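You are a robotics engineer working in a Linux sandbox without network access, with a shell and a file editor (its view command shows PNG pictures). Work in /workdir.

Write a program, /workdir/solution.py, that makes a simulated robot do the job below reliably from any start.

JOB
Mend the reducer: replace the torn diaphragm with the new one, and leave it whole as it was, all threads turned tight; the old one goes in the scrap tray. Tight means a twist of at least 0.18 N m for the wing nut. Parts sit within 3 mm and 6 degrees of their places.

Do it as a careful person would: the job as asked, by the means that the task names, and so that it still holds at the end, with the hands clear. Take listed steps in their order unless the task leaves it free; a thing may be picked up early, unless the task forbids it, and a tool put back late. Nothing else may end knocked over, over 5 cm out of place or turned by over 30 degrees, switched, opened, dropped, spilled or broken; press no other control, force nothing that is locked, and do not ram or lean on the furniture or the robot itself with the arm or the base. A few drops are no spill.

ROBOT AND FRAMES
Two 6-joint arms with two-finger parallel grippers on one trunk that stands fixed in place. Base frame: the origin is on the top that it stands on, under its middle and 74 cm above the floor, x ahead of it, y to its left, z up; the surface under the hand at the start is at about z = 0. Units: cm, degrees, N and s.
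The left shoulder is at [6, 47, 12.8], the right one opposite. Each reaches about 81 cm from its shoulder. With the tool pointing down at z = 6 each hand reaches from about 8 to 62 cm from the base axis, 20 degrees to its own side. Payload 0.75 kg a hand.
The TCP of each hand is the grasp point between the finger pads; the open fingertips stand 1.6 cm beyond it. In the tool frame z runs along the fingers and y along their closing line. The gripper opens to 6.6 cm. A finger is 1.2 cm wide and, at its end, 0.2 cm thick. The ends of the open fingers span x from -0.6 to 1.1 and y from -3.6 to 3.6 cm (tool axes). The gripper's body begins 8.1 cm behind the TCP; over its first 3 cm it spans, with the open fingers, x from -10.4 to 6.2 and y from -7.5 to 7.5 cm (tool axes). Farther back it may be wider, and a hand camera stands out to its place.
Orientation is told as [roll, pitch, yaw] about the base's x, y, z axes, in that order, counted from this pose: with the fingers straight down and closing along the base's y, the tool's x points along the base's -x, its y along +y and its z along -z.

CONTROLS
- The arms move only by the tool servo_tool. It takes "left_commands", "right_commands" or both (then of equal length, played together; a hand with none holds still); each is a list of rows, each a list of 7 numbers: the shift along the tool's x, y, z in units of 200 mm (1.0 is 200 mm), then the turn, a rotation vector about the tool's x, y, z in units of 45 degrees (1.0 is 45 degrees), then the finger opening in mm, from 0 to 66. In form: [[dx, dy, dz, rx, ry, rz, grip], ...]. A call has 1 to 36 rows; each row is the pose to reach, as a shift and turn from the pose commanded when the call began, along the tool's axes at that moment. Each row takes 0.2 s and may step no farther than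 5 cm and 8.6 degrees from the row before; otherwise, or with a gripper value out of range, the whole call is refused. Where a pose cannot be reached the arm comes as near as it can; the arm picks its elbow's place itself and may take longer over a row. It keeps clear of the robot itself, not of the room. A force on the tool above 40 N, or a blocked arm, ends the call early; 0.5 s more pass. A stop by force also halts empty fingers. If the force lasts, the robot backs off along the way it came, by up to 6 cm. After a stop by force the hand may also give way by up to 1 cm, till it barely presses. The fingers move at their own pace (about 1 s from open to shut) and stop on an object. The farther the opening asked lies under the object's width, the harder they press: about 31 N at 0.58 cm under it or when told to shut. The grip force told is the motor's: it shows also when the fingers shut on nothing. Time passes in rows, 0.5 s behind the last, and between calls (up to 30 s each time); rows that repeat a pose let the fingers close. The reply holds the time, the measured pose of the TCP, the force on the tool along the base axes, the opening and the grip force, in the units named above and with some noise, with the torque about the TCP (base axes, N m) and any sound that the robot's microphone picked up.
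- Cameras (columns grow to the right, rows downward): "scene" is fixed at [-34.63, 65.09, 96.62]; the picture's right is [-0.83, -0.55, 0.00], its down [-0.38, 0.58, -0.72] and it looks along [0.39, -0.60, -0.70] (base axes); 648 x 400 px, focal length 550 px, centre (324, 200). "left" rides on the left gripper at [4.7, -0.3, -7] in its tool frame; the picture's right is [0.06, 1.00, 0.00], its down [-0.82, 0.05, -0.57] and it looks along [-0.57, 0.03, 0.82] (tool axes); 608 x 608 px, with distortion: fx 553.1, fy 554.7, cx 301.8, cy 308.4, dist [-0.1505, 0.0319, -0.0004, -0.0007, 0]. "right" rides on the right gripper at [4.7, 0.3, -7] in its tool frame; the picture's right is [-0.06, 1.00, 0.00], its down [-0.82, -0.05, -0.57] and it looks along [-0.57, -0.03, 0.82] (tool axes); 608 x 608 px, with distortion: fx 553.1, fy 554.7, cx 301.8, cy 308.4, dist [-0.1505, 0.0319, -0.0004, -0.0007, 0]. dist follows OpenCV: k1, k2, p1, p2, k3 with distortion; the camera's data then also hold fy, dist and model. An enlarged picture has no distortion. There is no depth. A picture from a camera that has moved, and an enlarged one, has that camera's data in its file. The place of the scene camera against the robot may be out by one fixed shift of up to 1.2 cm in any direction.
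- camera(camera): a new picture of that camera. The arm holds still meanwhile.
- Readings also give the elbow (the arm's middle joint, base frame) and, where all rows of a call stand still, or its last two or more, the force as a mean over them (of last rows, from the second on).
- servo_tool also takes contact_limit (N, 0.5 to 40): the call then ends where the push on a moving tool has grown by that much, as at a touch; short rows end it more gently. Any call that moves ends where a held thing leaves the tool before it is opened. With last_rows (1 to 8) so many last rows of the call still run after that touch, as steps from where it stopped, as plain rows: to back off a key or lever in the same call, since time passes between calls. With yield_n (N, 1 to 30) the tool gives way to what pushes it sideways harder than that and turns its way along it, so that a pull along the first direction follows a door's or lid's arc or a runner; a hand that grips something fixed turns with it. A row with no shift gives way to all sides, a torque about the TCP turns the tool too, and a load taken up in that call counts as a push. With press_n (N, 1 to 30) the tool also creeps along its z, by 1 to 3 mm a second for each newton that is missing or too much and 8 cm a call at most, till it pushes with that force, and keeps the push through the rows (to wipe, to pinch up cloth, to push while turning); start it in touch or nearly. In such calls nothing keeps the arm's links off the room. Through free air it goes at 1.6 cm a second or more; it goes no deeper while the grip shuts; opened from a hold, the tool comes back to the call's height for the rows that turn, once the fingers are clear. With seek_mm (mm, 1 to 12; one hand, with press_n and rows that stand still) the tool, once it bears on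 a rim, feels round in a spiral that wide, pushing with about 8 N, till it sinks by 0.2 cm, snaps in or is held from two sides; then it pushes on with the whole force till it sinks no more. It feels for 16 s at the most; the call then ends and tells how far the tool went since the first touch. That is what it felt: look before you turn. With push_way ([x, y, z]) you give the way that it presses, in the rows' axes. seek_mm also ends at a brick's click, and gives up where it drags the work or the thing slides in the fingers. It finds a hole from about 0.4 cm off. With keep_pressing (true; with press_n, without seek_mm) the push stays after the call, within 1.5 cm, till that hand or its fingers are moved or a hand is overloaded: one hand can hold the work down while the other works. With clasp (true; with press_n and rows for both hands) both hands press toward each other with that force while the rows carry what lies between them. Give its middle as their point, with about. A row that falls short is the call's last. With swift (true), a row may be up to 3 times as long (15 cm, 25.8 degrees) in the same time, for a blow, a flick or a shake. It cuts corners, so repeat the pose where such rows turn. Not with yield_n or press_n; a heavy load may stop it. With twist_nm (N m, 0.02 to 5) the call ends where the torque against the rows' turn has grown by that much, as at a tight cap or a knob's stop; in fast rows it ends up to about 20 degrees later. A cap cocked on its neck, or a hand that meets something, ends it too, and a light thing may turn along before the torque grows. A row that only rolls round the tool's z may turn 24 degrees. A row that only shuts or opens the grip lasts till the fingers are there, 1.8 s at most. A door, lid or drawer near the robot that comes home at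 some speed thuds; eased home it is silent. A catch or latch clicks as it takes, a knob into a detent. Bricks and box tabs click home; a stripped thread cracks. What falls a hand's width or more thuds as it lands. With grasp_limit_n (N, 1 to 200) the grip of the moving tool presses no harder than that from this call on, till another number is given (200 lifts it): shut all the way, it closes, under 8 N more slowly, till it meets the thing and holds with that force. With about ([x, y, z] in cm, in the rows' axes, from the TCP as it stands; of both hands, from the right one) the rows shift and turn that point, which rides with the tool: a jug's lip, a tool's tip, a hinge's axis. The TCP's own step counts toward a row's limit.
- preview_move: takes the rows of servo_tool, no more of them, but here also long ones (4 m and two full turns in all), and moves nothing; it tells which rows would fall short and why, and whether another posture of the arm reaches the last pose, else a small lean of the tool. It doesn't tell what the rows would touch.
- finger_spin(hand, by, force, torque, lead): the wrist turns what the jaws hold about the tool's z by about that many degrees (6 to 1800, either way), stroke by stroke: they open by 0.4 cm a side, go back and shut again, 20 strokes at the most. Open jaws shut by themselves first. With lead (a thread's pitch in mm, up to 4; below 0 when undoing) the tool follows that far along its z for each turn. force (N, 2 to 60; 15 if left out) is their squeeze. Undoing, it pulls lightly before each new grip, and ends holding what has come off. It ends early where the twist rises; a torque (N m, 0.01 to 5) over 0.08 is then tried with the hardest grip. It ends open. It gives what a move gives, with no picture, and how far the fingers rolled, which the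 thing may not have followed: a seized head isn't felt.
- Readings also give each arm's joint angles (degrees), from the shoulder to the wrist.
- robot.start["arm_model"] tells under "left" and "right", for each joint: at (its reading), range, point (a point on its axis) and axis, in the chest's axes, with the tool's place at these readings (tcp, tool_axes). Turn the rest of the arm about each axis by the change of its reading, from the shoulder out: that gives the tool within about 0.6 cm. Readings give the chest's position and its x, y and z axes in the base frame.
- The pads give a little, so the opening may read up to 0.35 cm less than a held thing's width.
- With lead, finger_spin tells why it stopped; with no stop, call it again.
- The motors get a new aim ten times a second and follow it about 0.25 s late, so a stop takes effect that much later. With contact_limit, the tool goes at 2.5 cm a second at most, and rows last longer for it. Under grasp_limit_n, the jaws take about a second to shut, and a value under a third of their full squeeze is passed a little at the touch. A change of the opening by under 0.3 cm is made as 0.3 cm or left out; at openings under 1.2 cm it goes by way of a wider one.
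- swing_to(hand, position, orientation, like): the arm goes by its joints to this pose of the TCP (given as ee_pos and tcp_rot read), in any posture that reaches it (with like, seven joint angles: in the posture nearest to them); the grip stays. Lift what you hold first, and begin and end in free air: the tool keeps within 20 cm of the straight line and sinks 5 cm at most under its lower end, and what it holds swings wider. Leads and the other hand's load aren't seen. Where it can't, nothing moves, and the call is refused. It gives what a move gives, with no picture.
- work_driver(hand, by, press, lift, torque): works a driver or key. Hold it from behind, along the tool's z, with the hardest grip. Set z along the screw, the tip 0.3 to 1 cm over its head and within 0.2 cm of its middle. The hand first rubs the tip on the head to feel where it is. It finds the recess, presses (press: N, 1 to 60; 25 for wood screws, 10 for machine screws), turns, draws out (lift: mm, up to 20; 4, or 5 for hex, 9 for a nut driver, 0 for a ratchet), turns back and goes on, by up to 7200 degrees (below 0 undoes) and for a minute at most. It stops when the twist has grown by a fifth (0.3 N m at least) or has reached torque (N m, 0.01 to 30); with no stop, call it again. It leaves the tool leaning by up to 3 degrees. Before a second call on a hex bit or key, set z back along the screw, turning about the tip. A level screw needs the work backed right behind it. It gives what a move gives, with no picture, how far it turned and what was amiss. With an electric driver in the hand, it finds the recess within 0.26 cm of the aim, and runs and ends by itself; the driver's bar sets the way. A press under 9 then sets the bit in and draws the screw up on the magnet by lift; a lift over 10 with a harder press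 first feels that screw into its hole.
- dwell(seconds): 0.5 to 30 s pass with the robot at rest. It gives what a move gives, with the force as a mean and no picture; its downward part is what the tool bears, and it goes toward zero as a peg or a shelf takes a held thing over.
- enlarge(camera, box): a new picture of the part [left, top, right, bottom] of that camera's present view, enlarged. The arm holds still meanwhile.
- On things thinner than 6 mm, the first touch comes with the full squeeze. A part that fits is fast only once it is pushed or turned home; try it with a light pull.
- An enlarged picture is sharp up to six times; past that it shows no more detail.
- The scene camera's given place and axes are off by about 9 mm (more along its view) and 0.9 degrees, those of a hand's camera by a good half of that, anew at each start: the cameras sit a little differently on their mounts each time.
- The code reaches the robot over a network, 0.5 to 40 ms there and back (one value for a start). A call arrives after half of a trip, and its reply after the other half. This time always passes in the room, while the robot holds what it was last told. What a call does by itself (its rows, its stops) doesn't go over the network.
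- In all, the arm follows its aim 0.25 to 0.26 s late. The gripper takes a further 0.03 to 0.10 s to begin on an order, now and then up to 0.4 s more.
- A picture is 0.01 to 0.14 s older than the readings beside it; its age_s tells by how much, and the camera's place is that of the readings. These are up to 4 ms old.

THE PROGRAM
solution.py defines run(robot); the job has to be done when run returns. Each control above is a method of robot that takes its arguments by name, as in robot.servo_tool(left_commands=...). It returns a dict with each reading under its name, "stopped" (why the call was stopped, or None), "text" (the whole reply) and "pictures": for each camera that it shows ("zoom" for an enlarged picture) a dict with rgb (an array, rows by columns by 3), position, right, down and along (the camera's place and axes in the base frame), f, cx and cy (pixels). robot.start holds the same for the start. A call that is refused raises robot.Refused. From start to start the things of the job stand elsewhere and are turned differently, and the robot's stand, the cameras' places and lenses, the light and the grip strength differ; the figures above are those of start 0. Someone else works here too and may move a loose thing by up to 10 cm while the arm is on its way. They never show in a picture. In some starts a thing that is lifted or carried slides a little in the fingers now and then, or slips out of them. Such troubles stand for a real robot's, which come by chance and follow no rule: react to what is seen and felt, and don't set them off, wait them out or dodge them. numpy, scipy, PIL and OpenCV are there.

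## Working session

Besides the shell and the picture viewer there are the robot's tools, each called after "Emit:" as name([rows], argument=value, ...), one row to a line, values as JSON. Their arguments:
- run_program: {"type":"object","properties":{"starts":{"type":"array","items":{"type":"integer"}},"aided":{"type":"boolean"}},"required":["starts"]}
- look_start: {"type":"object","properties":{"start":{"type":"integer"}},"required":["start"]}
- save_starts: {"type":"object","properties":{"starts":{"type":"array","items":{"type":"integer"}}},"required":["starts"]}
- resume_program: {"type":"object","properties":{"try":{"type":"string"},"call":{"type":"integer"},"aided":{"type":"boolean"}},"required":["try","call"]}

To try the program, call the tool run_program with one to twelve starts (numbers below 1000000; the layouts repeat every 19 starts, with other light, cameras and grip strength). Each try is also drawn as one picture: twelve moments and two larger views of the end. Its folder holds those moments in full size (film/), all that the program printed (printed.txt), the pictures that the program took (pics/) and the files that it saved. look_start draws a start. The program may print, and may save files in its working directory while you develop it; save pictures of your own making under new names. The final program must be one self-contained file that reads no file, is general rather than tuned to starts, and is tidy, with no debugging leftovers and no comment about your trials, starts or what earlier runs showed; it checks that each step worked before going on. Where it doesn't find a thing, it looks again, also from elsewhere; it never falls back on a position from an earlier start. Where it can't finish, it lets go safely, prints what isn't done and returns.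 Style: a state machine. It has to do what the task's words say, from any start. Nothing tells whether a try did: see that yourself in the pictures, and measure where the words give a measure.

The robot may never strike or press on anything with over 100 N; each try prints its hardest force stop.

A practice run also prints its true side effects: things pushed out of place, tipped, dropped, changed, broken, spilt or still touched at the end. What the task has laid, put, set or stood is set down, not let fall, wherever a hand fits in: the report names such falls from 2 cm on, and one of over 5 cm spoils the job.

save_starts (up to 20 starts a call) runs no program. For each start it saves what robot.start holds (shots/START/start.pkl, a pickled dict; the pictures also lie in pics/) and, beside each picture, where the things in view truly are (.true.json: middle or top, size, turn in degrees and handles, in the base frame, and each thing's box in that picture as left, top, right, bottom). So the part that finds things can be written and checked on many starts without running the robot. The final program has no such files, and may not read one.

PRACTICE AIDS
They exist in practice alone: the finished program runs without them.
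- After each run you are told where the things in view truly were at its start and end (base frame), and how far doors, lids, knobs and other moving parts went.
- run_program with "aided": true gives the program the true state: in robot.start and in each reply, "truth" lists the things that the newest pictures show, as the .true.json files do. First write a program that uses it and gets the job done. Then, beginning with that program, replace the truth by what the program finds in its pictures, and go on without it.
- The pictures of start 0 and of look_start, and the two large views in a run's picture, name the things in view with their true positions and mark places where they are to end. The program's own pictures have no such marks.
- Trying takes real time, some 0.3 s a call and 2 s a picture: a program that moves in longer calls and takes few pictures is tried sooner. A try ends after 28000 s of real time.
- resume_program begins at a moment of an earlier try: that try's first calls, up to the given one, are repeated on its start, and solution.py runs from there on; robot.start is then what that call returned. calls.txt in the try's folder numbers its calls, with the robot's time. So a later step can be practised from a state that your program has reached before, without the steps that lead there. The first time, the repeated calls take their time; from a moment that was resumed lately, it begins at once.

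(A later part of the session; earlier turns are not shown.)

```bash
cd /workdir && cat src/hand.py
```

```text
from world import *

# ---------------------------------------------------------------- what a hand can do

SWEEP = 240         # degrees of the wrist's range that are used over a nut
FIRM_TWIST = 0.4    # N m read at the wrist: the 0.18 that counts as tight, and room for the joint's friction
FORK, LAG = 1.5, 30  # an opening that clears a nut's hub, and the degrees by which its wings trail such a fork
RUN_TIPS = 6.55     # the fingertips' height while they run a nut: opened there, they clear the dome


def yaw_above(tool, low):
    """The tool's yaw, counted within the sweep that begins at `low`."""
    return low + SWEEP / 2 + wrap(heading(tool) - low - SWEEP / 2)


class Hand(Arm):
    """An arm at the bench: it gets about, finds things, takes them and sets them down, and works the nuts."""

    def __init__(self, robot, side, bench):
        super().__init__(robot, side)
        self.bench = bench
        self.low = 0.0      # the yaw at which the sweep over the nut in work begins

    # -- getting about

    def go(self, goal, pace=2.5):
        for slack in (1.5, 2.5):
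            stopped = self.move(goal, pace)
            self.check_hold()
            if stopped and "left the tool" not in stopped:
                raise Trouble(f"the {self.side} hand: {stopped}")
            if not stopped and norm(gap_between(goal, self.tool)[:3]) < slack:
                return
        raise Trouble(f"the {self.side} hand doesn't get to its place")

    def travel(self, goal):
        for corner in self.bench.route(self, goal):
            self.go(corner, 2.5 if apart(corner, self.tool) > 1 else 1.5)

    def withdraw(self):
        """Up and back toward the shoulder, away from whatever stands ahead."""
        way = self.base - self.tool[:2, 3]
        way *= np.clip(norm(way) - 20, 0, 12) / norm(way)
        self.go(pose((*way, CLEAR_Z - self.tool[2, 3])) @ self.tool)

    def park(self, look=105, reach=20):
        """Out of the way, high up, with the camera turned by `look` toward the middle of the table."""
        goal = down(self.base[0] + reach, self.base[1], CLEAR_Z, -self.sign * look)
        if norm(gap_between(goal, self.tool)) > 6:
            self.grip = 66.0 if self.held is None else self.grip
            self.travel(goal)

    def face(self, target, distance, yaw):
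        """Takes a picture of a point from about that distance and yaw."""
        self.grip = 66.0 if self.held is None else self.grip
        self.travel(self.bench.viewpoint(self, target, distance, yaw))
        return self.look()

    # -- seeing

    def blockers(self, skip=(), fixed=()):
        """What may hide things from the hand camera, in that camera's frame."""
        back = inv(self.camera)
        out = [(fingers(self.gap + 0.1 * (self.held is not None)), inv(self.mount))]
        for thing in self.bench.things:
            if thing is self.held and thing not in skip:
                out.append((thing.shape, inv(self.mount) @ self.hold))
            elif thing not in skip and not thing.lost and thing is not self.bench.tray:
                out.append((thing.shape, back @ thing.at))
        return out + [(shape, back @ at) for shape, at in fixed if at is not None]

    def sight(self, view, wide=False):
        """The reducer's pose as this picture has it, if it shows; what is seen also goes into the calibration."""
        bench, flange = self.bench, flat(0, 0, FLANGE_Z)
        parts = [bench.torn] if bench.opened else [bench.torn, bench.cover]
        blockers = self.blockers([thing for thing in parts if thing is not self.held], [(LEAFLET, bench.leaflet)])
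        guess, shape = inv(self.camera) @ bench.reducer, CLOSED if bench.nuts[0].stage == "fast" else OPEN
        if wide:
            guesses = [pose(axes=turn((pitch, 0, 0))) @ guess @ flat(0, 0, 0, yaw)
                       for pitch in range(-6, 7, 3) for yaw in range(-12, 13, 4)]
            guesses += [g @ flat(0, 0, 0, 180) for g in guesses if not self.sightings]
            fit = view.search(shape, guesses, 150, [2, 2, 2, 5, 5, 8], blockers[:1], 2, 8)
        elif shape is CLOSED or bench.opened:
            fit = view.search(shape, [guess], 24, [0.3, 0.3, 0.3, 0.7, 0.7, 0.7], blockers, 2, 2)
        else:       # a loosened cover gives the height and the tilt, but it has play on the studs
            cover = view.search(COVER, [guess @ flange], 24, [0.3, 0.3, 0.1, 0.25, 0.25, 1], blockers, 2, 2)
            lid = cover.at if cover.score > 0.38 else guess @ flange
            blockers.append((COVER, lid))
            fit = view.search(OPEN, [lid @ inv(flange)], 10, [0.15, 0.15, 0.03, 0.1, 0.1, 0.7], blockers, 2, 2)
        log('sight', self.side, fit, pose_step(inv(bench.reducer) @ self.camera @ fit.at)); dump(view, [(shape, fit.at)] + blockers, 'sight')
        if fit.score < (0.45 if wide else 0.4) or fit.count < (120 if wide else 50):
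            return bench.reducer
        if abs(yaw_of(inv(guess) @ fit.at)) > 90:
            bench.place_reducer(bench.reducer @ flat(0, 0, 0, 180))
        elif not wide and apart(self.camera @ fit.at, bench.reducer) > 0.5 and len(self.sightings) >= 7:
            return bench.reducer
        self.sightings.append((self.q, fit.at, softened(fit.info, 0.05, 0.15), bench.reducer))
        self.calibrate()
        return self.camera @ fit.at

    def learn_errors(self):
        """Looks at the reducer from several sides, to learn how the readings are off; tells whether it is made out."""
        middle = apply(self.bench.reducer, (0, 0, 5))
        self.sightings, self.errors = [], np.zeros(15)
        self.park()
        self.see_fingers(self.look())
        for change, distance in ((0, 42), (0, 28), (45, 19), (-45, 19), (90, 21), (-90, 21), (0, 17), (20, 30), (-20, 23)):
            view = self.face(middle, distance, self.bearing(middle) + change)
            self.see_fingers(view)
            self.sight(view, wide=len(self.sightings) < 3)
            if len(self.sightings) >= 7 or (distance < 25 and not self.sightings):
                break
        log('errors', self.errors, self.finger_fit)
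        self.park()
        return self.calibrated

    def spot(self, thing, view, around, radius):
        """Looks for a thing within `radius` of a pose, and notes where it is; tells whether it is seen."""
        bench, back = self.bench, inv(self.camera)
        steps = np.arange(-(radius // 4), radius // 4 + 1) * 4.0
        any_yaw = thing.period is not None and not thing.askew and radius >= 1
        yaws = range(0, thing.period, 12 if thing.radius < 2 else 4) if any_yaw else (0,)
        guesses = [back @ pose((x, y, 0)) @ around @ flat(0, 0, 0, yaw) for x in steps for y in steps for yaw in yaws]
        guesses = [g for g in guesses if g[2, 3] > 3 and view.inside(view.project(g[None, :3, 3]), -60)[0]]
        if not guesses:
            return False
        window = min(radius, 2.6) * view.focal[0] / min(g[2, 3] for g in guesses)
        reducer = None if bench.on_reducer(around) else bench.reducer
        blockers = self.blockers([thing], [(LEAFLET, bench.leaflet), (OPEN, reducer)])
        sigma = np.repeat([thing.radius / 8, 6], 3) if thing.askew else [1, 1, 0.04, 0.3, 0.3, 10]
        fit = view.search(thing.shape, guesses, window, sigma, blockers, 2, 8)
        at = self.camera @ fit.at
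        log('spot', thing.name, fit, pose_step(at)); dump(view, [(thing.shape, fit.at)] + blockers, 'spot')
        if fit.merit < (0.3 if radius < 1 else 0.38) or fit.count < 40:
            return False
        thing.at, thing.lost = thing.turned_like(at, around), False
        return True

    def find(self, thing):
        """Finds a thing where it was last seen or, by wider looks from other sides, near there."""
        last, thing.askew = upright(thing.at), False
        if self.spot(thing, self.face(last[:3, 3], thing.distance, heading(self.tool)), last, 6):
            return
        for change in (0, 120, 120):
            if self.spot(thing, self.face(last[:3, 3], 34, heading(self.tool) + change), last, 12):
                seen = flat(*thing.at[:3, 3], yaw_of(last))
                if self.spot(thing, self.face(seen[:3, 3], thing.distance, heading(self.tool)), seen, 3):
                    return
        thing.at, thing.lost = last, True
        raise Trouble(f"the {thing.name} isn't found")

    def find_askew(self, thing):
        """Looks from all sides for a thing that has fallen and doesn't stand flat; a second look must bear it out."""
        x, y = thing.at[:2, 3]
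        thing.askew = True
        for yaw in self.bearing((x, y)) + np.array([0, 80, -80, 150]):
            view, back = self.face(np.array([x, y, thing.radius / 2]), thing.distance + 8, yaw), inv(self.camera)
            guesses = [g for g in (back @ at for at in thing.fallen_poses(x, y)) if thing.plain(g)]
            sigma, shrink = np.repeat([thing.radius / 4, 12], 3), 2 + int(thing.radius / 2.5)
            fit = view.search(thing.shape, guesses, 170, sigma, self.blockers([thing]), shrink, 40, back[:3, 2])
            at = thing.turned_like(self.camera @ fit.at, thing.at)
            log('askew', thing.name, fit, pose_step(at), tilt_of(at)); dump(view, [(thing.shape, fit.at)], 'askew')
            if fit.merit > 0.33 and thing.plain(fit.at) and thing.lowest(at) > -1.5:
                if self.spot(thing, self.face(at[:3, 3], thing.distance, tilt_way(at) + 180), at, 2):
                    return
        raise Trouble(f"the {thing.name} isn't found")

    def measure_hold(self, view):
        """Notes where the held thing sits in the fingers; tells whether it is made out."""
        thing = self.held
        yaws = (0,) if thing.period is None else (0, -20, -10, 10, 20) if thing.radius < 2 else (0, -5, 5)
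        blockers, tilt = self.blockers(self.bench.things), 2.5 if thing.radius < 2 else 5.0
        for swings in ((0,), (-24, -12, 12, 24)):
            swung = [inv(self.mount) @ pose((0, 0, 1), turn((0, swing, 0))) @ pose((0, 0, -1)) @ self.hold for swing in swings]
            fit = view.search(thing.shape, [guess @ flat(0, 0, z, yaw) for guess in swung for yaw in yaws for z in (0, -0.4)],
                              40, [0.4, 0.4, 0.4, tilt, tilt, 10], blockers, 2, 6)
            log('hold', thing.name, fit, pose_step(pose(axes=DOWN) @ self.mount @ fit.at), self.gap); dump(view, [(thing.shape, fit.at)] + blockers, 'hold')
            if fit.score > 0.42:
                self.hold = self.mount @ fit.at
                return True
        return False

    # -- taking and setting down

    def check_hold(self):
        thing = self.held
        if thing is not None and self.gap < 0.1:
            thing.at, thing.lost, self.held = upright(self.tool @ self.hold, 0.0), True, None
            raise Trouble(f"the {thing.name} slipped out of the fingers")

    def plan_grasp(self, thing, goal=None):
        """A yaw and lean that serve to take the thing and, if a goal is given, to set it down there."""
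        options = []
        for cost, yaw, lean in thing.ways(self.bearing(thing.at[:, 3])):
            tools = [thing.grasp(yaw, lean)]
            if goal is not None:
                tools.append(tool_for(inv(tools[0]) @ thing.at, goal, None if thing.period else self.bearing(goal[:, 3])))
            tools += [raised(t, STUD_TOP + HEADROOM - thing.lowest(at)) for t, at in zip(tools, (thing.at, goal))]
            options.append((cost + abs(wrap(yaw - heading(self.tool))) / 200, tools))
        tool = self.bench.choose(self, options)[0]
        return heading(tool), np.degrees(np.arcsin(-tool[2, 0]))

    def lower(self, goal, start=1.6, step=0.4):
        """Comes down onto a pose from just above it; tells how far short it stays."""
        self.go(raised(goal, start), 1.0)
        self.settle(raised(goal, start), 0.2, 0.5)
        short = self.descend(goal, step)
        self.check_hold()
        return short

    def take(self, thing, goal=None):
        if not thing.askew:
            self.find(thing)
        yaw, lean = self.plan_grasp(thing, goal)
        self.grip = 10 * (thing.width + 2.2)
        self.travel(thing.grasp(yaw, lean) @ pose((0, 0, -3.5)))
        before = thing.at if thing.askew else upright(thing.at)
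        if not self.spot(thing, self.look(), before, 0.9):
            raise Trouble(f"the {thing.name} is no longer where it was")
        tool = thing.grasp(yaw + wrap(yaw_of(thing.at) - yaw_of(before)) * bool(thing.period), lean)
        if self.lower(tool, 1.9) > 0.35:
            raise Trouble(f"the fingers don't get down to the {thing.name}")
        self.relax()
        self.set_grip(0)
        if abs(self.gap - thing.width) > 0.35:
            raise Trouble(f"the fingers didn't shut on the {thing.name}")
        self.held, self.hold, thing.askew = thing, inv(self.tool) @ thing.at, False
        self.go(raised(tool, STUD_TOP + 1.1 - thing.at[2, 3] if self.bench.on_reducer(thing.at) else 1.5), 0.4)
        self.measure_hold(self.look())
        thing.at = self.tool @ self.hold

    def release(self, width=None):
        """Opens the fingers and draws them straight up."""
        thing, tool = self.held, self.tool
        self.relax()
        if thing is not None:
            thing.at, self.held = tool @ self.hold, None
        self.set_grip(width or self.gap + 1.6)
        self.go(raised(tool, 3.5), 0.8)

    def shed(self):
        """Lets a thing that isn't under control down until it touches, and lets go of it."""
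        thing = self.held
        self.descend(raised(self.tool, -(self.tool @ self.hold)[2, 3]), 0.5)
        self.release(self.gap + 2.5)
        thing.lost = True

    def set_down(self, at, yaw):
        thing = self.held
        self.travel(raised(tool_for(self.hold, at, yaw), 4.0))
        if not self.measure_hold(self.look()):
            self.shed()
            raise Trouble(f"the {thing.name} has turned in the fingers")
        short = self.lower(tool_for(self.hold, raised(at, -0.35), yaw)) - 0.35
        log('set down', thing.name, short, self.force)
        if short > 0.5 and self.measure_hold(self.look()) and (self.tool @ self.hold)[2, 3] > at[2, 3] + 0.5:
            self.bench.taken.append((at[:2, 3], thing.radius))
            raise Trouble(f"the {thing.name} meets something on its way down")
        self.release()
        thing.at = upright(thing.at, at[2, 3])

    def put_aside(self):
        tool = self.bench.free_spot(self, self.held)
        self.set_down(upright(tool @ self.hold, 0.0), heading(tool))

    def stand_up(self, nut):
        """Takes a lying nut aslant and tips it onto its hub; with no room to lean, it is only moved to a freer place."""
        self.take(nut)
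        aslant = abs(self.tool[2, 0]) > 0.4
        options = [(own / 8, [down(x, y, 2.3, yaw, lean) for lean in (0, *Nut.LEANS)])
                   for own, x, y in self.bench.bare_places(self, nut)[:120:2] for yaw in range(0, 360, 30)]
        level, _, tipped = self.bench.choose(self, options)
        self.travel(raised(tipped if aslant else level, 1.5))
        self.shed()

    def fit_on(self, entry, yaw=None):
        """Brings the held thing down onto its seat, whose guide begins at the height `entry`."""
        thing, seat = self.held, self.held.seat
        depth = entry - seat[2, 3]
        for x, y in ((0, 0), (0, 0), (0.1, 0), (-0.1, 0), (0, 0.1), (0, -0.1)):
            self.travel(raised(tool_for(self.hold, self.bench.reducer @ seat, yaw), depth + 1.5))
            view = self.look()
            if not self.measure_hold(view):
                raise Trouble(f"the {thing.name} isn't made out in the fingers")
            at = upright(self.sight(view) @ seat) @ flat(x, y)
            tool = tool_for(self.hold, at, yaw)
            self.lower(raised(tool, depth + 0.25), 1.1, 0.3)
            self.steer(tool)
            log('above', pose_step(inv(at) @ self.tool @ self.hold), self.force)
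            short = self.descend(raised(tool, depth - 0.35))
            log('entry', short, pose_step(inv(at) @ self.tool @ self.hold), self.force)
            if short < 0.15:
                self.press(4.0, 8 + int(8 * depth))
                self.check_hold()
                view = self.look()
                if self.measure_hold(view) and (self.tool @ self.hold)[2, 3] - at[2, 3] < min(0.5 * depth, 0.35):
                    log('seen', pose_step(inv(at) @ self.tool @ self.hold))
                    return
            self.go(raised(self.tool, max(tool[2, 3] + depth + 1.0 - self.tool[2, 3], 0.5)), 0.4)
        raise Trouble(f"the {thing.name} doesn't go into its place")

    def sits(self, thing):
        """Looks at the reducer and tells whether a thing is on its seat."""
        thing.at = self.bench.reducer @ thing.seat
        view = self.face(thing.at[:3, 3], thing.distance, heading(self.tool))
        place = self.sight(view) @ thing.seat
        seen = self.spot(thing, view, place, 3)
        log('sits', seen, pose_step(inv(place) @ thing.at))
        return seen and apart(thing.at, place) < 0.32

    # -- the nuts

    def sweep_start(self, nut):
        """The yaw at which the hand's sweep over a stud begins."""
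        x, y = (self.bench.reducer @ nut.stud)[:2, 3]
        bearing = self.bearing((x, y))
        risks = {turned: self.bench.risk(self, down(x, y, RUN_TIPS + TIP, bearing + turned)) for turned in range(-165, 166, 15)}
        return bearing + min(range(-165, -74, 15),
                             key=lambda low: sum(risks[low + k] for k in range(0, SWEEP + 1, 15)) + abs(low + 120) / 100)

    def read_nut(self, nut):
        """Looks at a nut on its stud, and notes how it stands there."""
        bench, view = self.bench, self.look()
        stud = self.sight(view) @ nut.stud
        back, blockers = inv(self.camera) @ stud, self.blockers([nut], [(OPEN, bench.reducer)])
        guesses = [back @ flat(0, 0, z, yaw) for z in (LUG_TOP, 5.9, THREAD_TOP) for yaw in range(0, 180, 12)]
        fit = view.search(NUT, guesses, 16, [0.06, 0.06, 0.3, 1, 1, 10], blockers, 2)
        seen = inv(back) @ fit.at
        log('nut', fit, pose_step(seen)); dump(view, [(NUT, fit.at)] + blockers, 'nut')
        if fit.merit < 0.38 or norm(seen[:2, 3]) > 0.35:
            raise Trouble("a wing nut isn't seen on its stud")
        nut.at = upright(stud @ seen)

    def straddle(self, nut, way, tips):
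        """Sets the open fingers down on both sides of a nut's hub, with room to turn it that way."""
        self.low = self.sweep_start(nut)
        first = self.low + 5 if way > 0 else self.low + SWEEP - 185
        self.grip = 22.0
        for _ in range(3):
            before = yaw_of(nut.at)
            yaw = first + (before + 90 - first) % 180
            self.travel(down(*(self.bench.reducer @ nut.stud)[:2, 3], 8.6 + TIP, yaw))
            self.read_nut(nut)
            change = wrap(yaw_of(nut.at) - before, 180)
            if abs(change) < 12:
                break
        if self.lower(down(*nut.at[:2, 3], tips + TIP, yaw + change), 1.9) > 0.3:
            raise Trouble("the fingers don't get down beside a wing nut")
        self.relax()

    def stroke(self, nut, end, pace, twist, width=FORK):
        """Takes the wings between the fingers and turns them toward a yaw of the sweep; True if the twist ends it."""
        self.set_grip(width)
        if self.gap > 2.0:
            raise Trouble("the fingers shut on a wing nut's tips")
        before = yaw_above(self.tool, self.low)
        for _ in range(3):
            stopped = self.roll(self.low + end - yaw_above(self.tool, self.low), pace, twist_nm=twist)
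            log('stroke', round(yaw_above(self.tool, self.low)), self.tool[:3, 3], self.reply[self.side + '_wrist_torque'][2], self.gap, stopped and stopped[:50])
            if not stopped or "left the tool" not in stopped:
                break
        rolled = yaw_above(self.tool, self.low) - before
        turned = np.sign(rolled) * max(0.0, abs(rolled) - LAG * self.gap / FORK)
        nut.at, nut.turns = flat(*nut.at[:3, 3], before + turned - 90), nut.turns + turned / 360
        return bool(stopped) and "left the tool" not in stopped

    def go_back(self, nut, way):
        """Lets go of the wings and stands ready beside them, as far back in the sweep as there is room."""
        first = self.low - 15 if way > 0 else self.low + SWEEP - 165
        yaw, (x, y) = first + (yaw_of(nut.at) + 90 - first) % 180, nut.at[:2, 3]
        self.set_grip(2.2 if self.tool[2, 3] < RUN_TIPS + TIP - 0.25 else 4.0)
        self.keep_place(down(x, y, RUN_TIPS + TIP, heading(self.tool)), 0.3)
        if self.gap < 3.5:
            self.set_grip(4.0)
        if self.roll(yaw - yaw_above(self.tool, self.low)):
            raise Trouble("the fingers meet something beside a wing nut")
        self.keep_place(down(x, y, RUN_TIPS + TIP, heading(self.tool)), 0.17)

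    def keep_place(self, tool, close):
        way = gap_between(tool, self.tool)
        if norm(way[:2]) > close or abs(way[2]) > close:
            self.settle(tool, 0.12, 0.15, 6)
            self.relax()
            if norm(gap_between(tool, self.tool)[:3]) > 0.5:
                raise Trouble("the hand doesn't keep its place over a wing nut")

    def comes_off(self, nut):
        """Tries a nut with a light pull on its hub, and lifts it off if it follows."""
        self.set_grip(0)
        tool = self.tool
        self.press(-3.0, 12)
        log('pull', self.tool[2, 3] - tool[2, 3], self.force, self.gap)
        if self.tool[2, 3] < tool[2, 3] + 0.2 or abs(self.gap - nut.width) > 0.25:
            self.relax()
            return False
        self.held, self.hold = nut, inv(tool) @ flat(*nut.at[:2, 3], THREAD_TOP, heading(tool) - 90)
        self.go(raised(tool, 2.0), 0.4)
        self.measure_hold(self.look())
        return True

    def undo(self, nut):
        """Runs a nut up its stud and lifts it off; one that binds on the way is run in a little and out again."""
        self.straddle(nut, 1, RUN_TIPS if nut.turns > 0.5 else LUG_TOP + nut.tips)
        if nut.turns <= 0.5:
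            self.stroke(nut, yaw_above(self.tool, self.low) - self.low + 55, 7.0, 0.6, 0.0)
        for _ in range(24):
            self.go_back(nut, 1)
            if nut.turns > THREAD_TURNS:
                if self.comes_off(nut):
                    return
                self.go_back(nut, 1)
            if self.stroke(nut, SWEEP, 12.0, 0.3):
                self.stroke(nut, 0, 12.0, 0.3)
                self.stroke(nut, SWEEP, 12.0, 0.3)
        raise Trouble("a wing nut doesn't come off")

    def run_down(self, nut):
        """Starts a nut's thread with its hub held square, and turns it down until the twist grows."""
        self.straddle(nut, -1, RUN_TIPS)
        for strokes in range(20):
            high = strokes < 2 and nut.at[2, 3] > THREAD_TOP - 0.3
            if self.stroke(nut, 0, 12.0 if nut.turns > 1.2 else 7.0, 0.15, 0.9 if high else FORK):
                return self.release(2.6)
            self.go_back(nut, -1)
        raise Trouble("a wing nut doesn't run down its thread")

    def tighten(self, nut):
        """Turns a seated nut in small steps; tells whether the twist came well above what counts as tight."""
        self.straddle(nut, -1, LUG_TOP + nut.tips)
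        self.set_grip(0)
        twists = []
        while len(twists) < 50 and yaw_above(self.tool, self.low) > self.low - 10 and not self.roll(-3.0, hold=1):
            twists.append(self.reply[self.side + "_wrist_torque"][2])
            log('tighten', round(heading(self.tool), 1), twists[-1], self.gap, self.force, self.tool[:3, 3], self.reply.get('sound'), self.reply['stopped'])
            if len(twists) > 2 and min(twists[-2:]) > FIRM_TWIST:
                break
        nut.at = flat(*nut.at[:3, 3], heading(self.tool) - 70)
        self.release(2.2)
        return len(twists) > 2 and min(twists[-2:]) > FIRM_TWIST
```

```bash
cd /workdir && cat src/world.py
```

```text
from arm import *

# ---------------------------------------------------------------- the bench and what stands on it

CLEAR_Z = 31.0      # a hand this high passes over everything on the table
HEADROOM = 2.5      # between a carried thing and what it passes over
WORK_AREA = 45.0    # the hands keep within about this distance of the reducer: what stands beyond isn't looked at

# How a round part may lie after a fall: the height of its lowest point and its tilt.
LEANING = [(0, 15), (0, 30), (0, 45), (0, 60), (0, 75), (3, 30), (3, 45), *itertools.product((2.5, 4.8, 7), (0, 15))]

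# Coarse bodies to keep clear of, and the corners of a hand in its tool's frame.
MAST = Shape([], [lathe([(5.0, 0), (5.0, 6), (3.5, 11)], sides=12),
                  np.vstack([lathe([(2.8, 10)], sides=8), lathe([(2.8, 60)], (-14, 0), 8)])])
LEAFLET_BULK = Shape([], [np.vstack([slab(9.65, 21, 0, 0.1), slab(0.1, 21, LEAFLET_TOP - 0.1, LEAFLET_TOP) + (5, 0, 0)])])
REDUCER_BULK = Shape([], [slab(5, 8.5, 0, 0.8), lathe([(5.2, 0), (5.2, 5.6)], sides=16), slab(1.1, 7.5, 4, 5.6),
                          prism([(-7.3, -3.4), (-7.3, 3), (9, -5), (9, 5)], 0, 3.4)])
HAND = np.array([(x, s * y, z) for s in (-1, 1) for x, y, z in [
    (3, 7.5, -8.1), (-3, 7.5, -8.1), (-10.4, 3, -8.1), (-10.4, 3, -15), (6.2, 3, -8.1), (5, 1.5, -6),
    (4, 4, -20), (-4, 4, -20), (2, 5.5, -4.3), (-2.6, 5.5, -4.3), (1.4, 3.8, -1.3), (-1.4, 3.8, -1.3), (0.3, 2.3, 1.7)]])


class Trouble(Exception):
    """A step went wrong in a way that another try may mend."""


class Thing:
    """A loose part, and what is known of it."""

    name = shape = None
    radius = height = 0.0
    period = None                   # the turn after which it looks the same; None if it is round
    seat = None                     # its pose on the reducer, as it is laid on
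    width = tips = turned = 0.0     # the fingers take it by a width, their tips at a height, turned by an angle
    rests = ()                      # (height of its lowest point, tilt) after a fall

    def __init__(self):
        self.at = None              # where it was last seen
        self.lost = True
        self.askew = False          # it has fallen, and doesn't stand flat

    @property
    def distance(self):
        """The camera's distance for a close look."""
        return 15 + 1.3 * self.radius

    def lowest(self, at):
        return apply(at, self.shape.corners)[:, 2].min()

    def turned_like(self, at, other):
        """Of the poses that look like `at`, the one whose yaw is nearest to the other's."""
        if self.period is None:
            return at
        return at @ flat(0, 0, 0, self.period * round(wrap(yaw_of(other) - yaw_of(at)) / self.period))

    def fallen_poses(self, x, y):
        for floor, tilt in self.rests:
            for way in range(0, 360, {0: 360, 15: 60}.get(tilt, 30)):
                for yaw in range(0, self.period or 1, 20):
                    at = flat(x, y, 0, way) @ pose(axes=turn((0, tilt, 0))) @ flat(0, 0, 0, yaw)
                    yield raised(at, floor - self.lowest(at))

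    def plain(self, at):
        """Whether a pose in the camera's frame shows enough of the thing to tell it by."""
        return -at[:3, 2] @ at[:3, 3] > 0.42 * norm(at[:3, 3])

    def grasp(self, yaw, lean):
        """The tool's pose with its fingertips at the thing's place for them."""
        tool = down(0, 0, 0, yaw, lean)
        return pose(apply(self.at, (0, 0, self.tips)) - apply(tool, (0, 0, TIP))) @ tool

    def ways(self, bearing):
        """(cost, yaw, lean) of the grasps that serve for it."""
        if not self.askew:
            if self.period:
                return [(0, yaw_of(self.at) + self.turned + change, 0) for change in (0, 180)]
            return [(lean / 4, bearing + change, lean) for change in range(-165, 166, 15) for lean in (0, 12, 24)]
        ways = []
        for yaw, lean in itertools.product(tilt_way(self.at) + np.arange(0, 360, 15), range(-36, 49, 12)):
            _, across, along = self.at[:3, 2] @ down(0, 0, 0, yaw, lean)[:3, :3]
            swing = np.degrees(np.arccos(min(-along, 1.0)))
            if abs(across) < 0.13 and swing < 42:
                ways.append((swing / 4, yaw, lean))
        return ways


class Tray(Thing):
    name, shape, radius, height, period = "scrap tray", TRAY, 9.9, 2.8, 180


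class Cover(Thing):
    name, shape, radius, height, period = "cover", COVER, 7.6, 4.2, 180
    seat, width, tips, rests = flat(0, 0, FLANGE_Z), 3.15, 2.7, LEANING


class Diaphragm(Thing):
    radius, height = 4.2, 2.1
    seat, width, tips, rests = flat(0, 0, SEAT_Z), 1.1, 0.95, LEANING

    def __init__(self, name, shape):
        super().__init__()
        self.name, self.shape = name, shape


class Nut(Thing):
    """It is taken by its hub, but by the tips of its wings when it lies on its side."""

    name, shape, radius, height, period = "wing nut", NUT, 1.7, 1.7, 180
    turned, rests = 90, ((0, 90), (0, 124))
    LEANS = 50, -42     # of the hand, as it takes a lying nut and as it stands it up

    def __init__(self, side):
        super().__init__()
        self.stud = flat(0, side * STUD_Y)      # on the reducer
        self.seat = raised(self.stud, THREAD_TOP)
        self.stage = "fast"                     # then "off", "started", "down" and "tight"
        self.turns = 0.0                        # how far it has been run up its thread

    @property
    def width(self):
        return 3.0 if self.askew else 1.3

    @property
    def tips(self):
        return 0.6 if self.askew else 0.35

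    def fallen_poses(self, x, y):
        for (floor, tilt), way in itertools.product(self.rests, range(0, 360, 10)):
            at = flat(x, y, 0, way) @ pose(axes=turn((0, tilt, 0)))
            yield raised(at, floor - self.lowest(at))

    def plain(self, at):
        return True

    def grasp(self, yaw, lean):
        tool = super().grasp(yaw, lean)
        if self.askew:
            return raised(tool, self.lowest(self.at) - 0.05 - apply(tool, fingers(0).corners)[:, 2].min())
        return tool

    def ways(self, bearing):
        if self.askew:
            return [(0, tilt_way(self.at) + 180, self.LEANS[0]), (8, tilt_way(self.at) + 180, 0)]
        return super().ways(bearing)


def upright(p, z=None):
    return flat(p[0, 3], p[1, 3], p[2, 3] if z is None else z, yaw_of(p))


def levelled(camera, seen):
    """A camera's pose, tilted until a thing that it has seen stands upright."""
    tilt = Rotation.align_vectors([(0, 0, 1)], [(camera @ seen)[:3, 2]])[0].as_matrix()
    return pose(camera[:3, 3], tilt @ camera[:3, :3])


def apart(a, b):
    return norm(a[:2, 3] - b[:2, 3])


def off_line(place, a, b):
    """How far a place on the table is from the line between two poses."""
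    way, place = b[:2, 3] - a[:2, 3], place[:2] - a[:2, 3]
    return norm(place - way * np.clip(place @ way / max(way @ way, 1e-6), 0, 1))


def tool_for(hold, at, yaw=None):
    """The tool's pose that brings a held thing to a pose; with a yaw for the tool, the thing's own is free."""
    tool = at @ inv(hold)
    return tool if yaw is None else at @ flat(0, 0, 0, yaw - heading(tool)) @ inv(hold)


def distance_to(shape, at, points):
    """About how far the nearest of the points is from a shape."""
    own = apply(inv(at), points)
    return min((own @ planes[:, :3].T + planes[:, 3]).max(1).min() for planes in shape.planes)


class Bench:
    """What is known of the table, and the choice of poses that keep clear of it all."""

    def __init__(self):
        self.reducer = self.leaflet = None
        self.nuts = [Nut(1), Nut(-1)]
        self.cover, self.tray = Cover(), Tray()
        self.torn, self.fresh = Diaphragm("torn diaphragm", TORN), Diaphragm("new diaphragm", FRESH)
        self.things = [*self.nuts, self.cover, self.torn, self.fresh, self.tray]
        self.taken = []     # (place, radius) on the table where something was in the way

    def place_reducer(self, at):
        self.reducer = at
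        for thing in (self.cover, self.torn, *self.nuts):
            thing.at, thing.lost = at @ (raised(thing.stud, LUG_TOP) if thing in self.nuts else thing.seat), False

    def resting_places(self, thing):
        """Where a lost thing may have come to rest: on its seat or in the tray, if it was near there, or on the table."""
        if thing.at is None:
            return []
        places = [upright(thing.at, 0.0)]
        if thing is not self.tray and not self.tray.lost and apart(self.tray.at, thing.at) < self.tray.radius:
            places.insert(0, upright(thing.at, TRAY_FLOOR))
        if thing.seat is not None and apart(self.reducer @ thing.seat, thing.at) < 3:
            places.insert(0, self.reducer @ thing.seat)
        return places

    @property
    def opened(self):
        return self.cover.lost or apart(self.cover.at, self.reducer) > 1 or self.cover.at[2, 3] > FLANGE_Z + 1

    def on_reducer(self, at):
        return apart(at, self.reducer) < 8 and at[2, 3] > 3

    def in_tray(self, thing):
        corners = apply(inv(self.tray.at) @ thing.at, thing.shape.corners)
        return (abs(corners[:, :2]) < (6.6, 7.6)).all() and corners[:, 2].min() < TRAY_FLOOR + 0.6

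    def risk(self, arm, tool):
        """A cost that grows as the hand, or what it holds, nears the leaflet, the mast or the things, or strays far."""
        if self.leaflet is None:
            return max(0.0, CLEAR_Z - 2 - tool[2, 3]) ** 2
        hand = both = apply(tool, HAND)
        if arm.held is not None:
            both = np.vstack([hand, apply(tool @ arm.hold, lathe([(arm.held.radius, 0)], sides=10))])
        low = [pose(point) for point in hand[(HAND[:, 2] < -5) & (hand[:, 2] < 6)]]
        far = np.linalg.norm(both[both[:, 2] < LEAFLET_TOP, :2] - self.reducer[:2, 3], axis=1).max(initial=0.0)
        return (max(0.0, far - WORK_AREA - 13) ** 2
                + max(0.0, 5.0 - distance_to(LEAFLET_BULK, self.leaflet, both)) ** 2
                + max(0.0, 4.0 - distance_to(MAST, pose(arm.errors[6:9]), both)) ** 2
                + 30 * max(0.0, 0.3 - distance_to(REDUCER_BULK, self.reducer, hand)) ** 2
                + sum(3 * max(0.0, self.top_between(p, p, 3.0, arm.held) + 1.0 - p[2, 3]) ** 2 for p in low))

    def cost(self, arm, tools):
        """How hard it is for the arm to take all these poses; infinite if it can't."""
        total = 0.0
        for tool in tools:
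            q = arm.solve(tool)
            if q is None:
                return np.inf
            total += (self.risk(arm, tool) + (max(0.0, 55 - q[2]) / 15) ** 2 + (max(0.0, q[2] - 150) / 8) ** 2
                      + (max(0.0, 20 - q[4]) / 8) ** 2 + (q[5] / 170) ** 4)
        return total

    def choose(self, arm, options):
        """The poses of the best among (own cost, poses)."""
        best, chosen = np.inf, None
        for own, tools in sorted(options, key=lambda option: option[0]):
            total = own + self.cost(arm, tools) if own < best else np.inf
            if total < best:
                best, chosen = total, tools
        if chosen is None:
            raise Trouble(f"a place is out of the {arm.side} hand's reach")
        return chosen

    def viewpoint(self, arm, target, distance, yaw):
        """A pose from which the hand camera has the target in the free part of its picture."""
        ahead = apply(arm.built_mount, np.array([0, -0.16, 0.987]) * distance)
        options = []
        for change in range(-180, 180, 15):
            for lean in (0, 15, 30):
                tool = down(0, 0, 0, yaw + change, lean)
                options.append(((change / 40) ** 2 + lean / 5, [pose(target - tool[:3, :3] @ ahead) @ tool]))
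        return self.choose(arm, options)[0]

    def top_between(self, a, b, radius, skip=None):
        """The height of the tallest thing within `radius` of the line between two places."""
        tops = [] if self.reducer is None else [(self.reducer, 8.6, STUD_TOP)]
        for thing in self.things:
            if thing is not skip and thing.at is not None:
                sizes = [(1.6, thing.height), (thing.radius, 2.3)] if thing is self.cover else [(thing.radius, thing.height)]
                tops += [(thing.at, size, 2 * thing.at[2, 3] - thing.lowest(thing.at) + height) for size, height in sizes]
        return max((top for at, size, top in tops if off_line(at[:, 3], a, b) < size + radius), default=0.0)

    def route(self, arm, goal):
        """Poses that lead to the goal: up, across and down, over the low things and round the tall ones."""
        start, thing, end = arm.tool, arm.held, arm.solve(goal)
        if end is None:
            raise Trouble(f"a place is out of the {arm.side} hand's reach")
        if apart(start, goal) < 1.0 and abs(wrap(heading(goal) - heading(start))) < 10:
            return [goal]
        below, radius = TIP + 1.5, 5.0
        if thing is not None:
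            below = HEADROOM + max(p[2, 3] - thing.lowest(p @ arm.hold) for p in (start, goal))
            radius = max(thing.radius + 2, 4.0)
        turns = [arm.tool_at(q, arm.errors)[:3, :3] for q in np.linspace(arm.q, end, 9)]
        way = goal[:3, 3] - start[:3, 3]
        aside = np.array([-way[1], way[0], 0]) / max(norm(way[:2]), 1e-6)
        best, chosen = np.inf, [goal]
        for lift, bend in itertools.product((0, 7, 14, 21), (0, 6, -6, 12, -12)):
            if abs(bend) / 4 + lift / 3 >= best:
                continue
            middle = pose(start[:3, 3] + way / 2 + bend * aside, turns[4])
            height = below + lift + max(self.top_between(p, middle, radius, thing) for p in (start, goal))
            a, b = (raised(p, height - p[2, 3]) if p[2, 3] < height - 0.4 else p for p in (start, goal))
            middle[2, 3] = (a[2, 3] + b[2, 3]) / 2
            places = np.vstack([np.linspace(a[:3, 3], middle[:3, 3], 5)[1:], np.linspace(middle[:3, 3], b[:3, 3], 5)[1:-1]])
            total = abs(bend) / 4 + lift / 3 + max(self.risk(arm, pose(*pair)) for pair in zip(places, turns[1:]))
            corners = [a] * (a is not start) + [middle] * (bend != 0) + [b] * (b is not goal) + [goal]
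            if total < best and all(arm.solve(p) is not None for p in (middle, *corners)):
                best, chosen = total, corners
        if best == np.inf:
            raise Trouble(f"the {arm.side} hand finds no clear way")
        return chosen

    def bare_places(self, arm, thing):
        """(cost, x, y) of the best bare places for a thing: near the reducer, and off the ways that parts are carried."""
        loose = [t for t in self.things if t is not thing and t.at is not None and not self.on_reducer(t.at)]
        others = [(t.at[:2, 3], t.radius + 10 * t.lost) for t in loose]
        others += [(arm.base, 14.0), (arm.base - (12, 0), 10.0), (arm.errors[6:8], 5.5), *self.taken]
        ranked = []
        for x, y in itertools.product(np.arange(-4.0, 44.0, 2.0), np.arange(-60.0, 14.0, 2.0)):
            place = np.array([arm.base[0] + x, arm.base[1] + arm.sign * y, 0.5])
            room = min(*(norm(place[:2] - middle) - size for middle, size in others),
                       distance_to(REDUCER_BULK, self.reducer, [place]),
                       distance_to(LEAFLET_BULK, self.leaflet, [place]) - 2) - thing.radius
            if room > 1.0:
                reach, carry = np.hypot(x, y), apart(pose(place), self.reducer)
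                under = [min(off_line(place, t.at, self.reducer), off_line(t.at[:, 3], pose(place), self.reducer))
                         for t in loose]
                ranked.append((max(0.0, 5.5 - room) ** 2 + carry / 6 + max(0.0, carry - WORK_AREA) ** 2
                               + max(0.0, reach - 42) / 4 + max(0.0, 22 - reach) / 2
                               + sum(max(0.0, thing.radius + 8 - gap) / 2 for gap in under), *place[:2]))
        return sorted(ranked)

    def free_spot(self, arm, thing):
        """The tool's pose over a bare place, for setting down the thing."""
        hold = arm.hold if thing is arm.held else inv(down(0, 0, thing.tips + TIP))
        return self.choose(arm, [(own, [tool_for(hold, flat(x, y), arm.bearing((x, y)) + change)])
                                 for own, x, y in self.bare_places(arm, thing)[:25] for change in (-90, -45, 0, 45, 90)])[0]
```

```bash
cd /workdir && cat src/arm.py && cat devlib.py build.py ed.py && ls runs | tail -30
```

```text
from chain import *
from models import *

GIVE = np.array([0.8, 0.67, 0.39, 0.8, 0.85, 4.5])      # degrees that each joint yields to 1 N m
DOUBT = np.array([0.6, 0.8, 0.6, 0.2, 0.2, 0.1])        # N m by which a torque reading may stray
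SAG = np.array([0.0, -0.6, -0.2, 0.0, 0.0, 0.0])        # degrees from the joints' rest to their command
SPREAD = np.array([4, 3, 3, 4, 4, 5,                    # how far the joints' readings may be off,
                   3, 3, 0.15,                          # the place of the arm's base,
                   0.4, 0.4, 0.7, 0.5, 0.5, 0.5])       # and the camera's seat on the hand
TOUCH = 7.5                                             # N of upward push that friction alone doesn't give
TIP = 1.7                                               # the fingertips beyond the TCP


def down(x, y, z, yaw=0.0, lean=0.0):
    """The tool pointing down with its camera looking toward `yaw`, the fingertips leaning that way."""
    return flat(x, y, z, yaw) @ pose(axes=DOWN @ turn((0, -lean, 0)))


def heading(tool):
    return np.degrees(np.arctan2(-tool[0, 1], tool[1, 1]))


def raised(p, height):
    return pose((0, 0, height)) @ p


def softened(info, shift, angle):
    """Square root of a fit's information, after allowing for errors that the fit cannot see."""
    spread = np.linalg.inv(info + 1e-4 * np.eye(6)) + np.diag(np.repeat([shift, angle], 3) ** 2)
    return np.linalg.cholesky(np.linalg.inv(spread)).T


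class Arm:
    """One arm. Its poses are true ones: the readings, put right by what the hand camera has seen."""

    def __init__(self, robot, side):
        self.robot, self.side, self.chain = robot, side, Chain(robot.start, side)
        self.sign = s = 1 if side == "left" else -1
        axes = np.array([[0.06 * s, 0.998, -0.002 * s], [-0.816, 0.048 * s, -0.576], [-0.575, 0.036 * s, 0.818]])
        self.built_mount = pose((4.7, -0.3 * s, -7), Rotation.from_matrix(axes.T).as_matrix())
        self.errors = np.zeros(15)
        self.sightings, self.finger_fit = [], None
        self.grip = 66.0
        self.held = self.hold = None
        self.note(robot.start)

    def note(self, reply):
        self.reply, self.q = reply, self.chain.read(reply, self.side)
        self.gap = reply[self.side + "_finger_gap"]
        self.force = np.array(reply.get(self.side + "_mean force", reply[self.side + "_contact_force"]), float)
        _, axes, points = self.chain.frames(self.q)
        torque = -np.cross(axes, points[4] - points) @ self.force / 100 - axes @ reply[self.side + "_wrist_torque"]
        low, high = 1.3 * self.friction(self.q)
        self.torque = np.clip(torque, low - 0.15, high + 0.15)      # what goes beyond the friction is a contact

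    # -- calibration: six joint offsets, a shift of the base and the camera's seat

    def tool_at(self, q, errors):
        return pose(errors[6:9]) @ self.chain.forward(q + errors[:6])

    def mount_at(self, errors):
        return self.built_mount @ step_pose(errors[9:])

    @property
    def base(self):
        return self.chain.points[0, :2] + self.errors[6:8]

    @property
    def tool(self):
        return self.tool_at(self.q, self.errors)

    @property
    def mount(self):
        return self.mount_at(self.errors)

    @property
    def camera(self):
        return self.tool @ self.mount

    @property
    def calibrated(self):
        return len(self.sightings) >= 5 and self.finger_fit is not None

    def calibrate(self):
        def misses(errors):
            mount, out = self.mount_at(errors), [errors / SPREAD]
            if self.finger_fit is not None:
                out.append(softened(self.finger_fit.info, 0.03, 1.0) @ pose_step(inv(mount @ self.finger_fit.at)))
            for q, seen, weight, place in self.sightings:
                out.append(weight @ pose_step(inv(self.tool_at(q, errors) @ mount @ seen) @ place))
            return np.concatenate(out)

        self.errors = least_squares(misses, self.errors, x_scale=SPREAD, loss="soft_l1", f_scale=2.0, max_nfev=12).x

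    def look(self):
        return View(self.robot.camera(camera=self.side)["pictures"][self.side])

    def see_fingers(self, view):
        """Learns from the open fingers in a picture how the camera sits on the hand."""
        tips = [(0.8, side * self.gap / 2, TIP) for side in (-1, 1)]
        shifts = itertools.product((-1, 0, 1), (-1, 0, 1), np.arange(-2.7, 2.8, 0.3))
        guesses = [inv(self.built_mount @ pose(shift)) for shift in shifts]
        guesses = [g for g in guesses if view.inside(view.project(apply(g, tips)), 30).all()]
        fit = view.search(fingers(self.gap), guesses, 50, [0.5, 0.5, 0.5, 1, 1, 1], tries=12)
        if fit.count > 200 and fit.score > (self.finger_fit.score if self.finger_fit else 0.65):
            self.finger_fit = fit
            self.calibrate()

    # -- reach

    def joints_for(self, goal, near):
        return self.chain.inverse(pose(-self.errors[6:9]) @ goal, near + self.errors[:6]) - self.errors[:6]

    def bearing(self, place):
        """The yaw at which the wrist stands in the middle of its range over a place."""
        x, y = np.asarray(place)[:2] - self.base
        return np.degrees(np.arctan2(y, x))

    def solve(self, goal):
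        """The joint angles for a pose, or None where the arm doesn't reach it."""
        bearing = self.bearing(goal[:, 3])
        q = self.joints_for(goal, [-self.sign * bearing, 0, 100, 0, 80, self.sign * wrap(heading(goal) - bearing)])
        low, high = self.chain.range.T
        inside = (q > low + [3, 3, 15, 3, 3, 3]).all() and (q < high - 3).all()
        return q if inside and norm(gap_between(goal, self.tool_at(q, self.errors))) < 0.05 else None

    # -- motion

    def friction(self, q):
        """A little less than the torques at which each joint starts to slide backward and forward."""
        points = self.chain.frames(q)[2]
        reach = norm((points[4] - points[1])[:2]) / 100
        return np.array([[-0.14, -0.3 - 3.6 * reach, -1.05, -0.015, -0.07, -0.02],
                         [0.14, 0.23 + 1.6 * reach, 0.8, 0.015, 0.07, 0.02]])

    def send(self, rows, **options):
        self.note(self.robot.servo_tool(**{self.side + "_commands": rows}, **options))
        return self.reply["stopped"]

    def play(self, path):
        """Runs joint targets as rows, leading each joint through its friction."""
        start, before, torque, aims = self.q, self.q, self.torque, [self.q + GIVE * self.torque]
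        for q in path:
            low, high = self.friction(q)
            way = np.sign(q - before) * (np.abs(q - before) > 0.01)
            torque = np.select([way < 0, way > 0], [low, high], np.clip(torque, low, high))
            aim = q + GIVE * torque
            step = gap_between(self.chain.forward(aim), self.chain.forward(aims[-1]))
            aims += list(np.linspace(aims[-1], aim, 2 + int(max(norm(step[:3]) / 4.6, norm(step[3:]) / 8.2)))[1:])
            before = q
        back = inv(self.chain.forward(aims[0] + SAG))
        steps = [pose_step(back @ self.chain.forward(aim + SAG)) for aim in aims[1:] + aims[-1:]]
        stopped = self.send([[*(s[:3] / 20).tolist(), *(s[3:] / 45).tolist(), self.grip] for s in steps])
        expected = np.where((self.q - start) * way > 0.06, torque, np.clip((aims[-1] - self.q) / GIVE, low, high))
        self.torque = np.where(np.abs(expected - self.torque) < DOUBT, expected, self.torque)
        return stopped

    def move(self, goal, pace=2.5):
        """A straight move at `pace` cm a row; tells why it stopped, if it did."""
        end = self.solve(goal)
        if end is None:
            return "out of reach"
        while True:
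            start = self.tool[:3, 3]
            swing = abs(end - self.q)
            count = 1 + int(max(norm(goal[:3, 3] - start) / pace, swing[[0, 4, 5]].sum() / 7.5, swing[1:3].max() / (2 * pace)))
            path = []
            for part in np.arange(1, min(count, 22) + 1) / count:
                q = self.q + part * (end - self.q)
                place = start + part * (goal[:3, 3] - start)
                path.append(self.joints_for(pose(place, self.tool_at(q, self.errors)[:3, :3]), q))
            stopped = self.play(path)
            if stopped or count <= 22:
                return stopped

    def trim(self, goal, sink=0.0):
        """Sinks by the big joints, which so keep their way of sliding, and steers sideways by the wrist."""
        way, slopes = gap_between(goal, self.tool), self.chain.slopes(self.q + self.errors[:6])[1]
        change = np.linalg.solve(slopes, [0, 0, -sink, 0, 0, way[5]])
        change[3:5] += 0.8 * np.linalg.lstsq(slopes[:2, 3:5], way[:2], rcond=None)[0]
        return self.play([self.q + change])

    def settle(self, goal, close=0.12, high=0.2, tries=4):
        """Corrects with all joints until the tool is near the goal."""
        for _ in range(tries):
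            way = gap_between(goal, self.tool)
            if norm(way[:2]) < close and abs(way[2]) < high and norm(way[3:]) < 0.8:
                return True
            if abs(way[2]) < high and norm(way[:2]) < 0.2 and norm(way[3:]) < 0.6:
                self.trim(goal)
            else:
                self.play([self.q + 0.85 * (self.joints_for(goal, self.q) - self.q)])
        return False

    def steer(self, goal):
        """Brings the tool over the goal by the wrist alone, which follows more finely than the big joints."""
        for _ in range(3):
            if norm(gap_between(goal, self.tool)[:2]) > 0.04 and self.force[2] < TOUCH:
                self.trim(goal)

    def descend(self, goal, step=0.3):
        """Goes straight down to the goal, or until the tool bears on something; tells how high it stays."""
        stalled = 0
        while stalled < 3 and self.force[2] < TOUCH:
            height = self.tool[2, 3] - goal[2, 3]
            sink = min(step, max(0.7 * height, 0.1))
            if height < 0.07 or self.trim(goal, sink):
                break
            stalled = stalled + 1 if self.tool[2, 3] - goal[2, 3] > height - 0.15 * sink else 0
        return self.tool[2, 3] - goal[2, 3]

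    def relax(self):
        """Takes the strain off the joints, so that they neither press nor creep."""
        middle = self.friction(self.q).mean(0)
        step = pose_step(inv(self.chain.forward(self.q + GIVE * self.torque + SAG))
                         @ self.chain.forward(self.q + GIVE * middle + SAG))
        self.send([[*(step[:3] / 20 * k).tolist(), *(step[3:] / 45 * k).tolist(), self.grip] for k in (0.5, 1, 1, 1)])

    def press(self, force, rows):
        """Creeps along the fingers until it pushes with that force; below 0 it pulls."""
        self.send([[0, 0, 0, 0, 0, 0, self.grip]] * rows, press_n=abs(force), push_way=[0, 0, float(np.sign(force))])

    def set_grip(self, width):
        self.grip = float(np.clip(10 * width, 0, 66))
        self.send([[0, 0, 0, 0, 0, 0, self.grip]] * 3)

    def roll(self, angle, pace=20.0, hold=0, **options):
        """Turns the hand about its own axis; a positive angle is counter-clockwise, seen from above."""
        count = max(1, int(np.ceil(abs(angle) / pace)))
        rows = [[0, 0, 0, 0, 0, -angle / 45 * k / count, self.grip] for k in range(1, count + 1)]
        return self.send(rows + rows[-1:] * hold, **options)
import inspect, pickle, time as _time
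from PIL import Image, ImageDraw
np.set_printoptions(suppress=True,linewidth=200,precision=2)
CALLS=[]; DUMPS=[0]; STAGE=['']; NCALL=[0]; LAST=[None]
def tilt_of(p): return np.degrees(np.arccos(np.clip(p[2,2],-1,1)))
def log(*a):
    f=lambda x: '%.2f/%d/c%.1f'%(x.score,x.count,x.colour) if isinstance(x,Fit) else '%.2f'%x if isinstance(x,float) else str(x)
    with open('log.txt','a') as o: print('[%d c%d]'%(DUMPS[0],NCALL[0]),*map(f,a),file=o)
def dump(view,items,tag):
    im=Image.fromarray(view.rgb); d=ImageDraw.Draw(im); sh,at=items[0]
    if at[2,3]>1:
        for u,v in view.edges(sh,at,items[1:],4)[1]: d.point([(u,v),(u+1,v)],fill=(0,255,0))
    im.save('d%03d_%s.jpg'%(DUMPS[0],tag),quality=85); DUMPS[0]+=1
class Spy:
    def __init__(s,robot): s.r=robot; s.start=robot.start; s.Refused=robot.Refused; s.seen={}
    def __getattr__(s,name):
        def f(**k):
            NCALL[0]+=1; r=getattr(s.r,name)(**k); LAST[0]=r
            if name!='camera': CALLS.append((NCALL[0],k,{a:b for a,b in r.items() if a not in('pictures','truth','text')},[f.function for f in inspect.stack(0)[1:6]]))
            if r.get('sound'): log('SOUND',r['sound'])
            if r.get('stopped') and 'twist' not in r['stopped']: log('STOPPED',r['stopped'][:150])
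            if name=='camera':
                for t in r.get('truth') or []:
                    if t['name'] in('scrap','lid','white spirit bottle'): continue
                    c=np.array([*t['centre'],t['yaw'],t.get('tilt',0)],float); old=s.seen.setdefault(t['name'],[])
                    if not any(norm((c-o)*(1,1,1,0,0.1))<0.3 for o in old[-3:]): old.append(c); log('   truth',t['name'],c)
            return r
        return f
def _look(self):
    v=_old_look(self); r=LAST[0]; pic=r['pictures'][self.side]
    m=dict(n=DUMPS[0],call=NCALL[0],side=self.side,q=self.q,errors=self.errors,mount=self.mount,tool=self.tool,gap=self.gap,held=self.held and self.held.name,hold=self.hold,truth=r.get('truth'),time=r.get('time'),stage=STAGE[0],pic={k:x for k,x in pic.items() if k!='rgb'})
    pickle.dump(m,open('meta.pkl','ab'))
    return v
_old_look=Arm.look; Arm.look=_look
def keep(job,state):
    b=job.bench
    d=dict(call=NCALL[0],state=state.name,pending=job.pending.name,reducer=b.reducer,leaflet=b.leaflet,taken=b.taken,
           things=[{k:v for k,v in vars(t).items() if k in('at','lost','askew','stage','turns')} for t in b.things],
           hands=[dict(errors=h.errors,grip=h.grip,hold=h.hold,low=h.low,torque=h.torque,sightings=h.sightings,held=b.things.index(h.held) if h.held else None,ff=h.finger_fit and vars(h.finger_fit)) for h in job.hands])
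    pickle.dump(d,open('states.pkl','ab'))
def run(robot):
    job=Job(Spy(robot))
    try: job.run()
    finally: pickle.dump((CALLS,{k:v for k,v in robot.start.items() if k!='pictures'}),open('calls.pkl','wb')); log('end',LAST[0].get('time'),'cpu',_time.process_time())
import sys,re
PARTS='geom,models,chain,arm,world,hand,job'.split(',')
def source(final):
    out=[]
    for p in PARTS:
        s=open(f'/workdir/src/{p}.py').read()
        s=re.sub(r'(?m)^from (%s) import \*\n'%'|'.join(PARTS),'',s)
        if final: s=re.sub(r'(?m)^ *(log|dump)\(.*\n','',s)
        out.append(s.strip('\n'))
    return '\n\n\n'.join(out)+'\n'
if __name__=='__main__':
    if sys.argv[1]=='final': s=source(True)
    else: s=source(False)+''.join('\n\n'+open('/workdir/'+f).read() for f in ['devlib.py']+sys.argv[2:])
    open('/workdir/solution.py','w').write(s)
def sub(f,a,b):
    f='/workdir/src/'+f+'.py' if '.' not in f else f
    s=open(f).read(); assert s.count(a)==1,(f,a,s.count(a)); open(f,'w').write(s.replace(a,b))
def span(f,a,b,new):
    f='/workdir/src/'+f+'.py'; s=open(f).read(); i=s.index(a); j=s.index(b,i+1) if b else len(s); open(f,'w').write(s[:i]+new+s[j:])
049_start282
049_start283
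049_start284
049_start285
049_start286
050_start287
050_start288
050_start289
050_start290
050_start291
050_start292
050_start293
050_start294
050_start295
050_start296
050_start297
050_start298
051_start291
051_start294
051_start296
051_start298
052_start291
053_start291
054_start291
055_start296
056_start291
057_start291
058_start262
059_start296
060_start298
```

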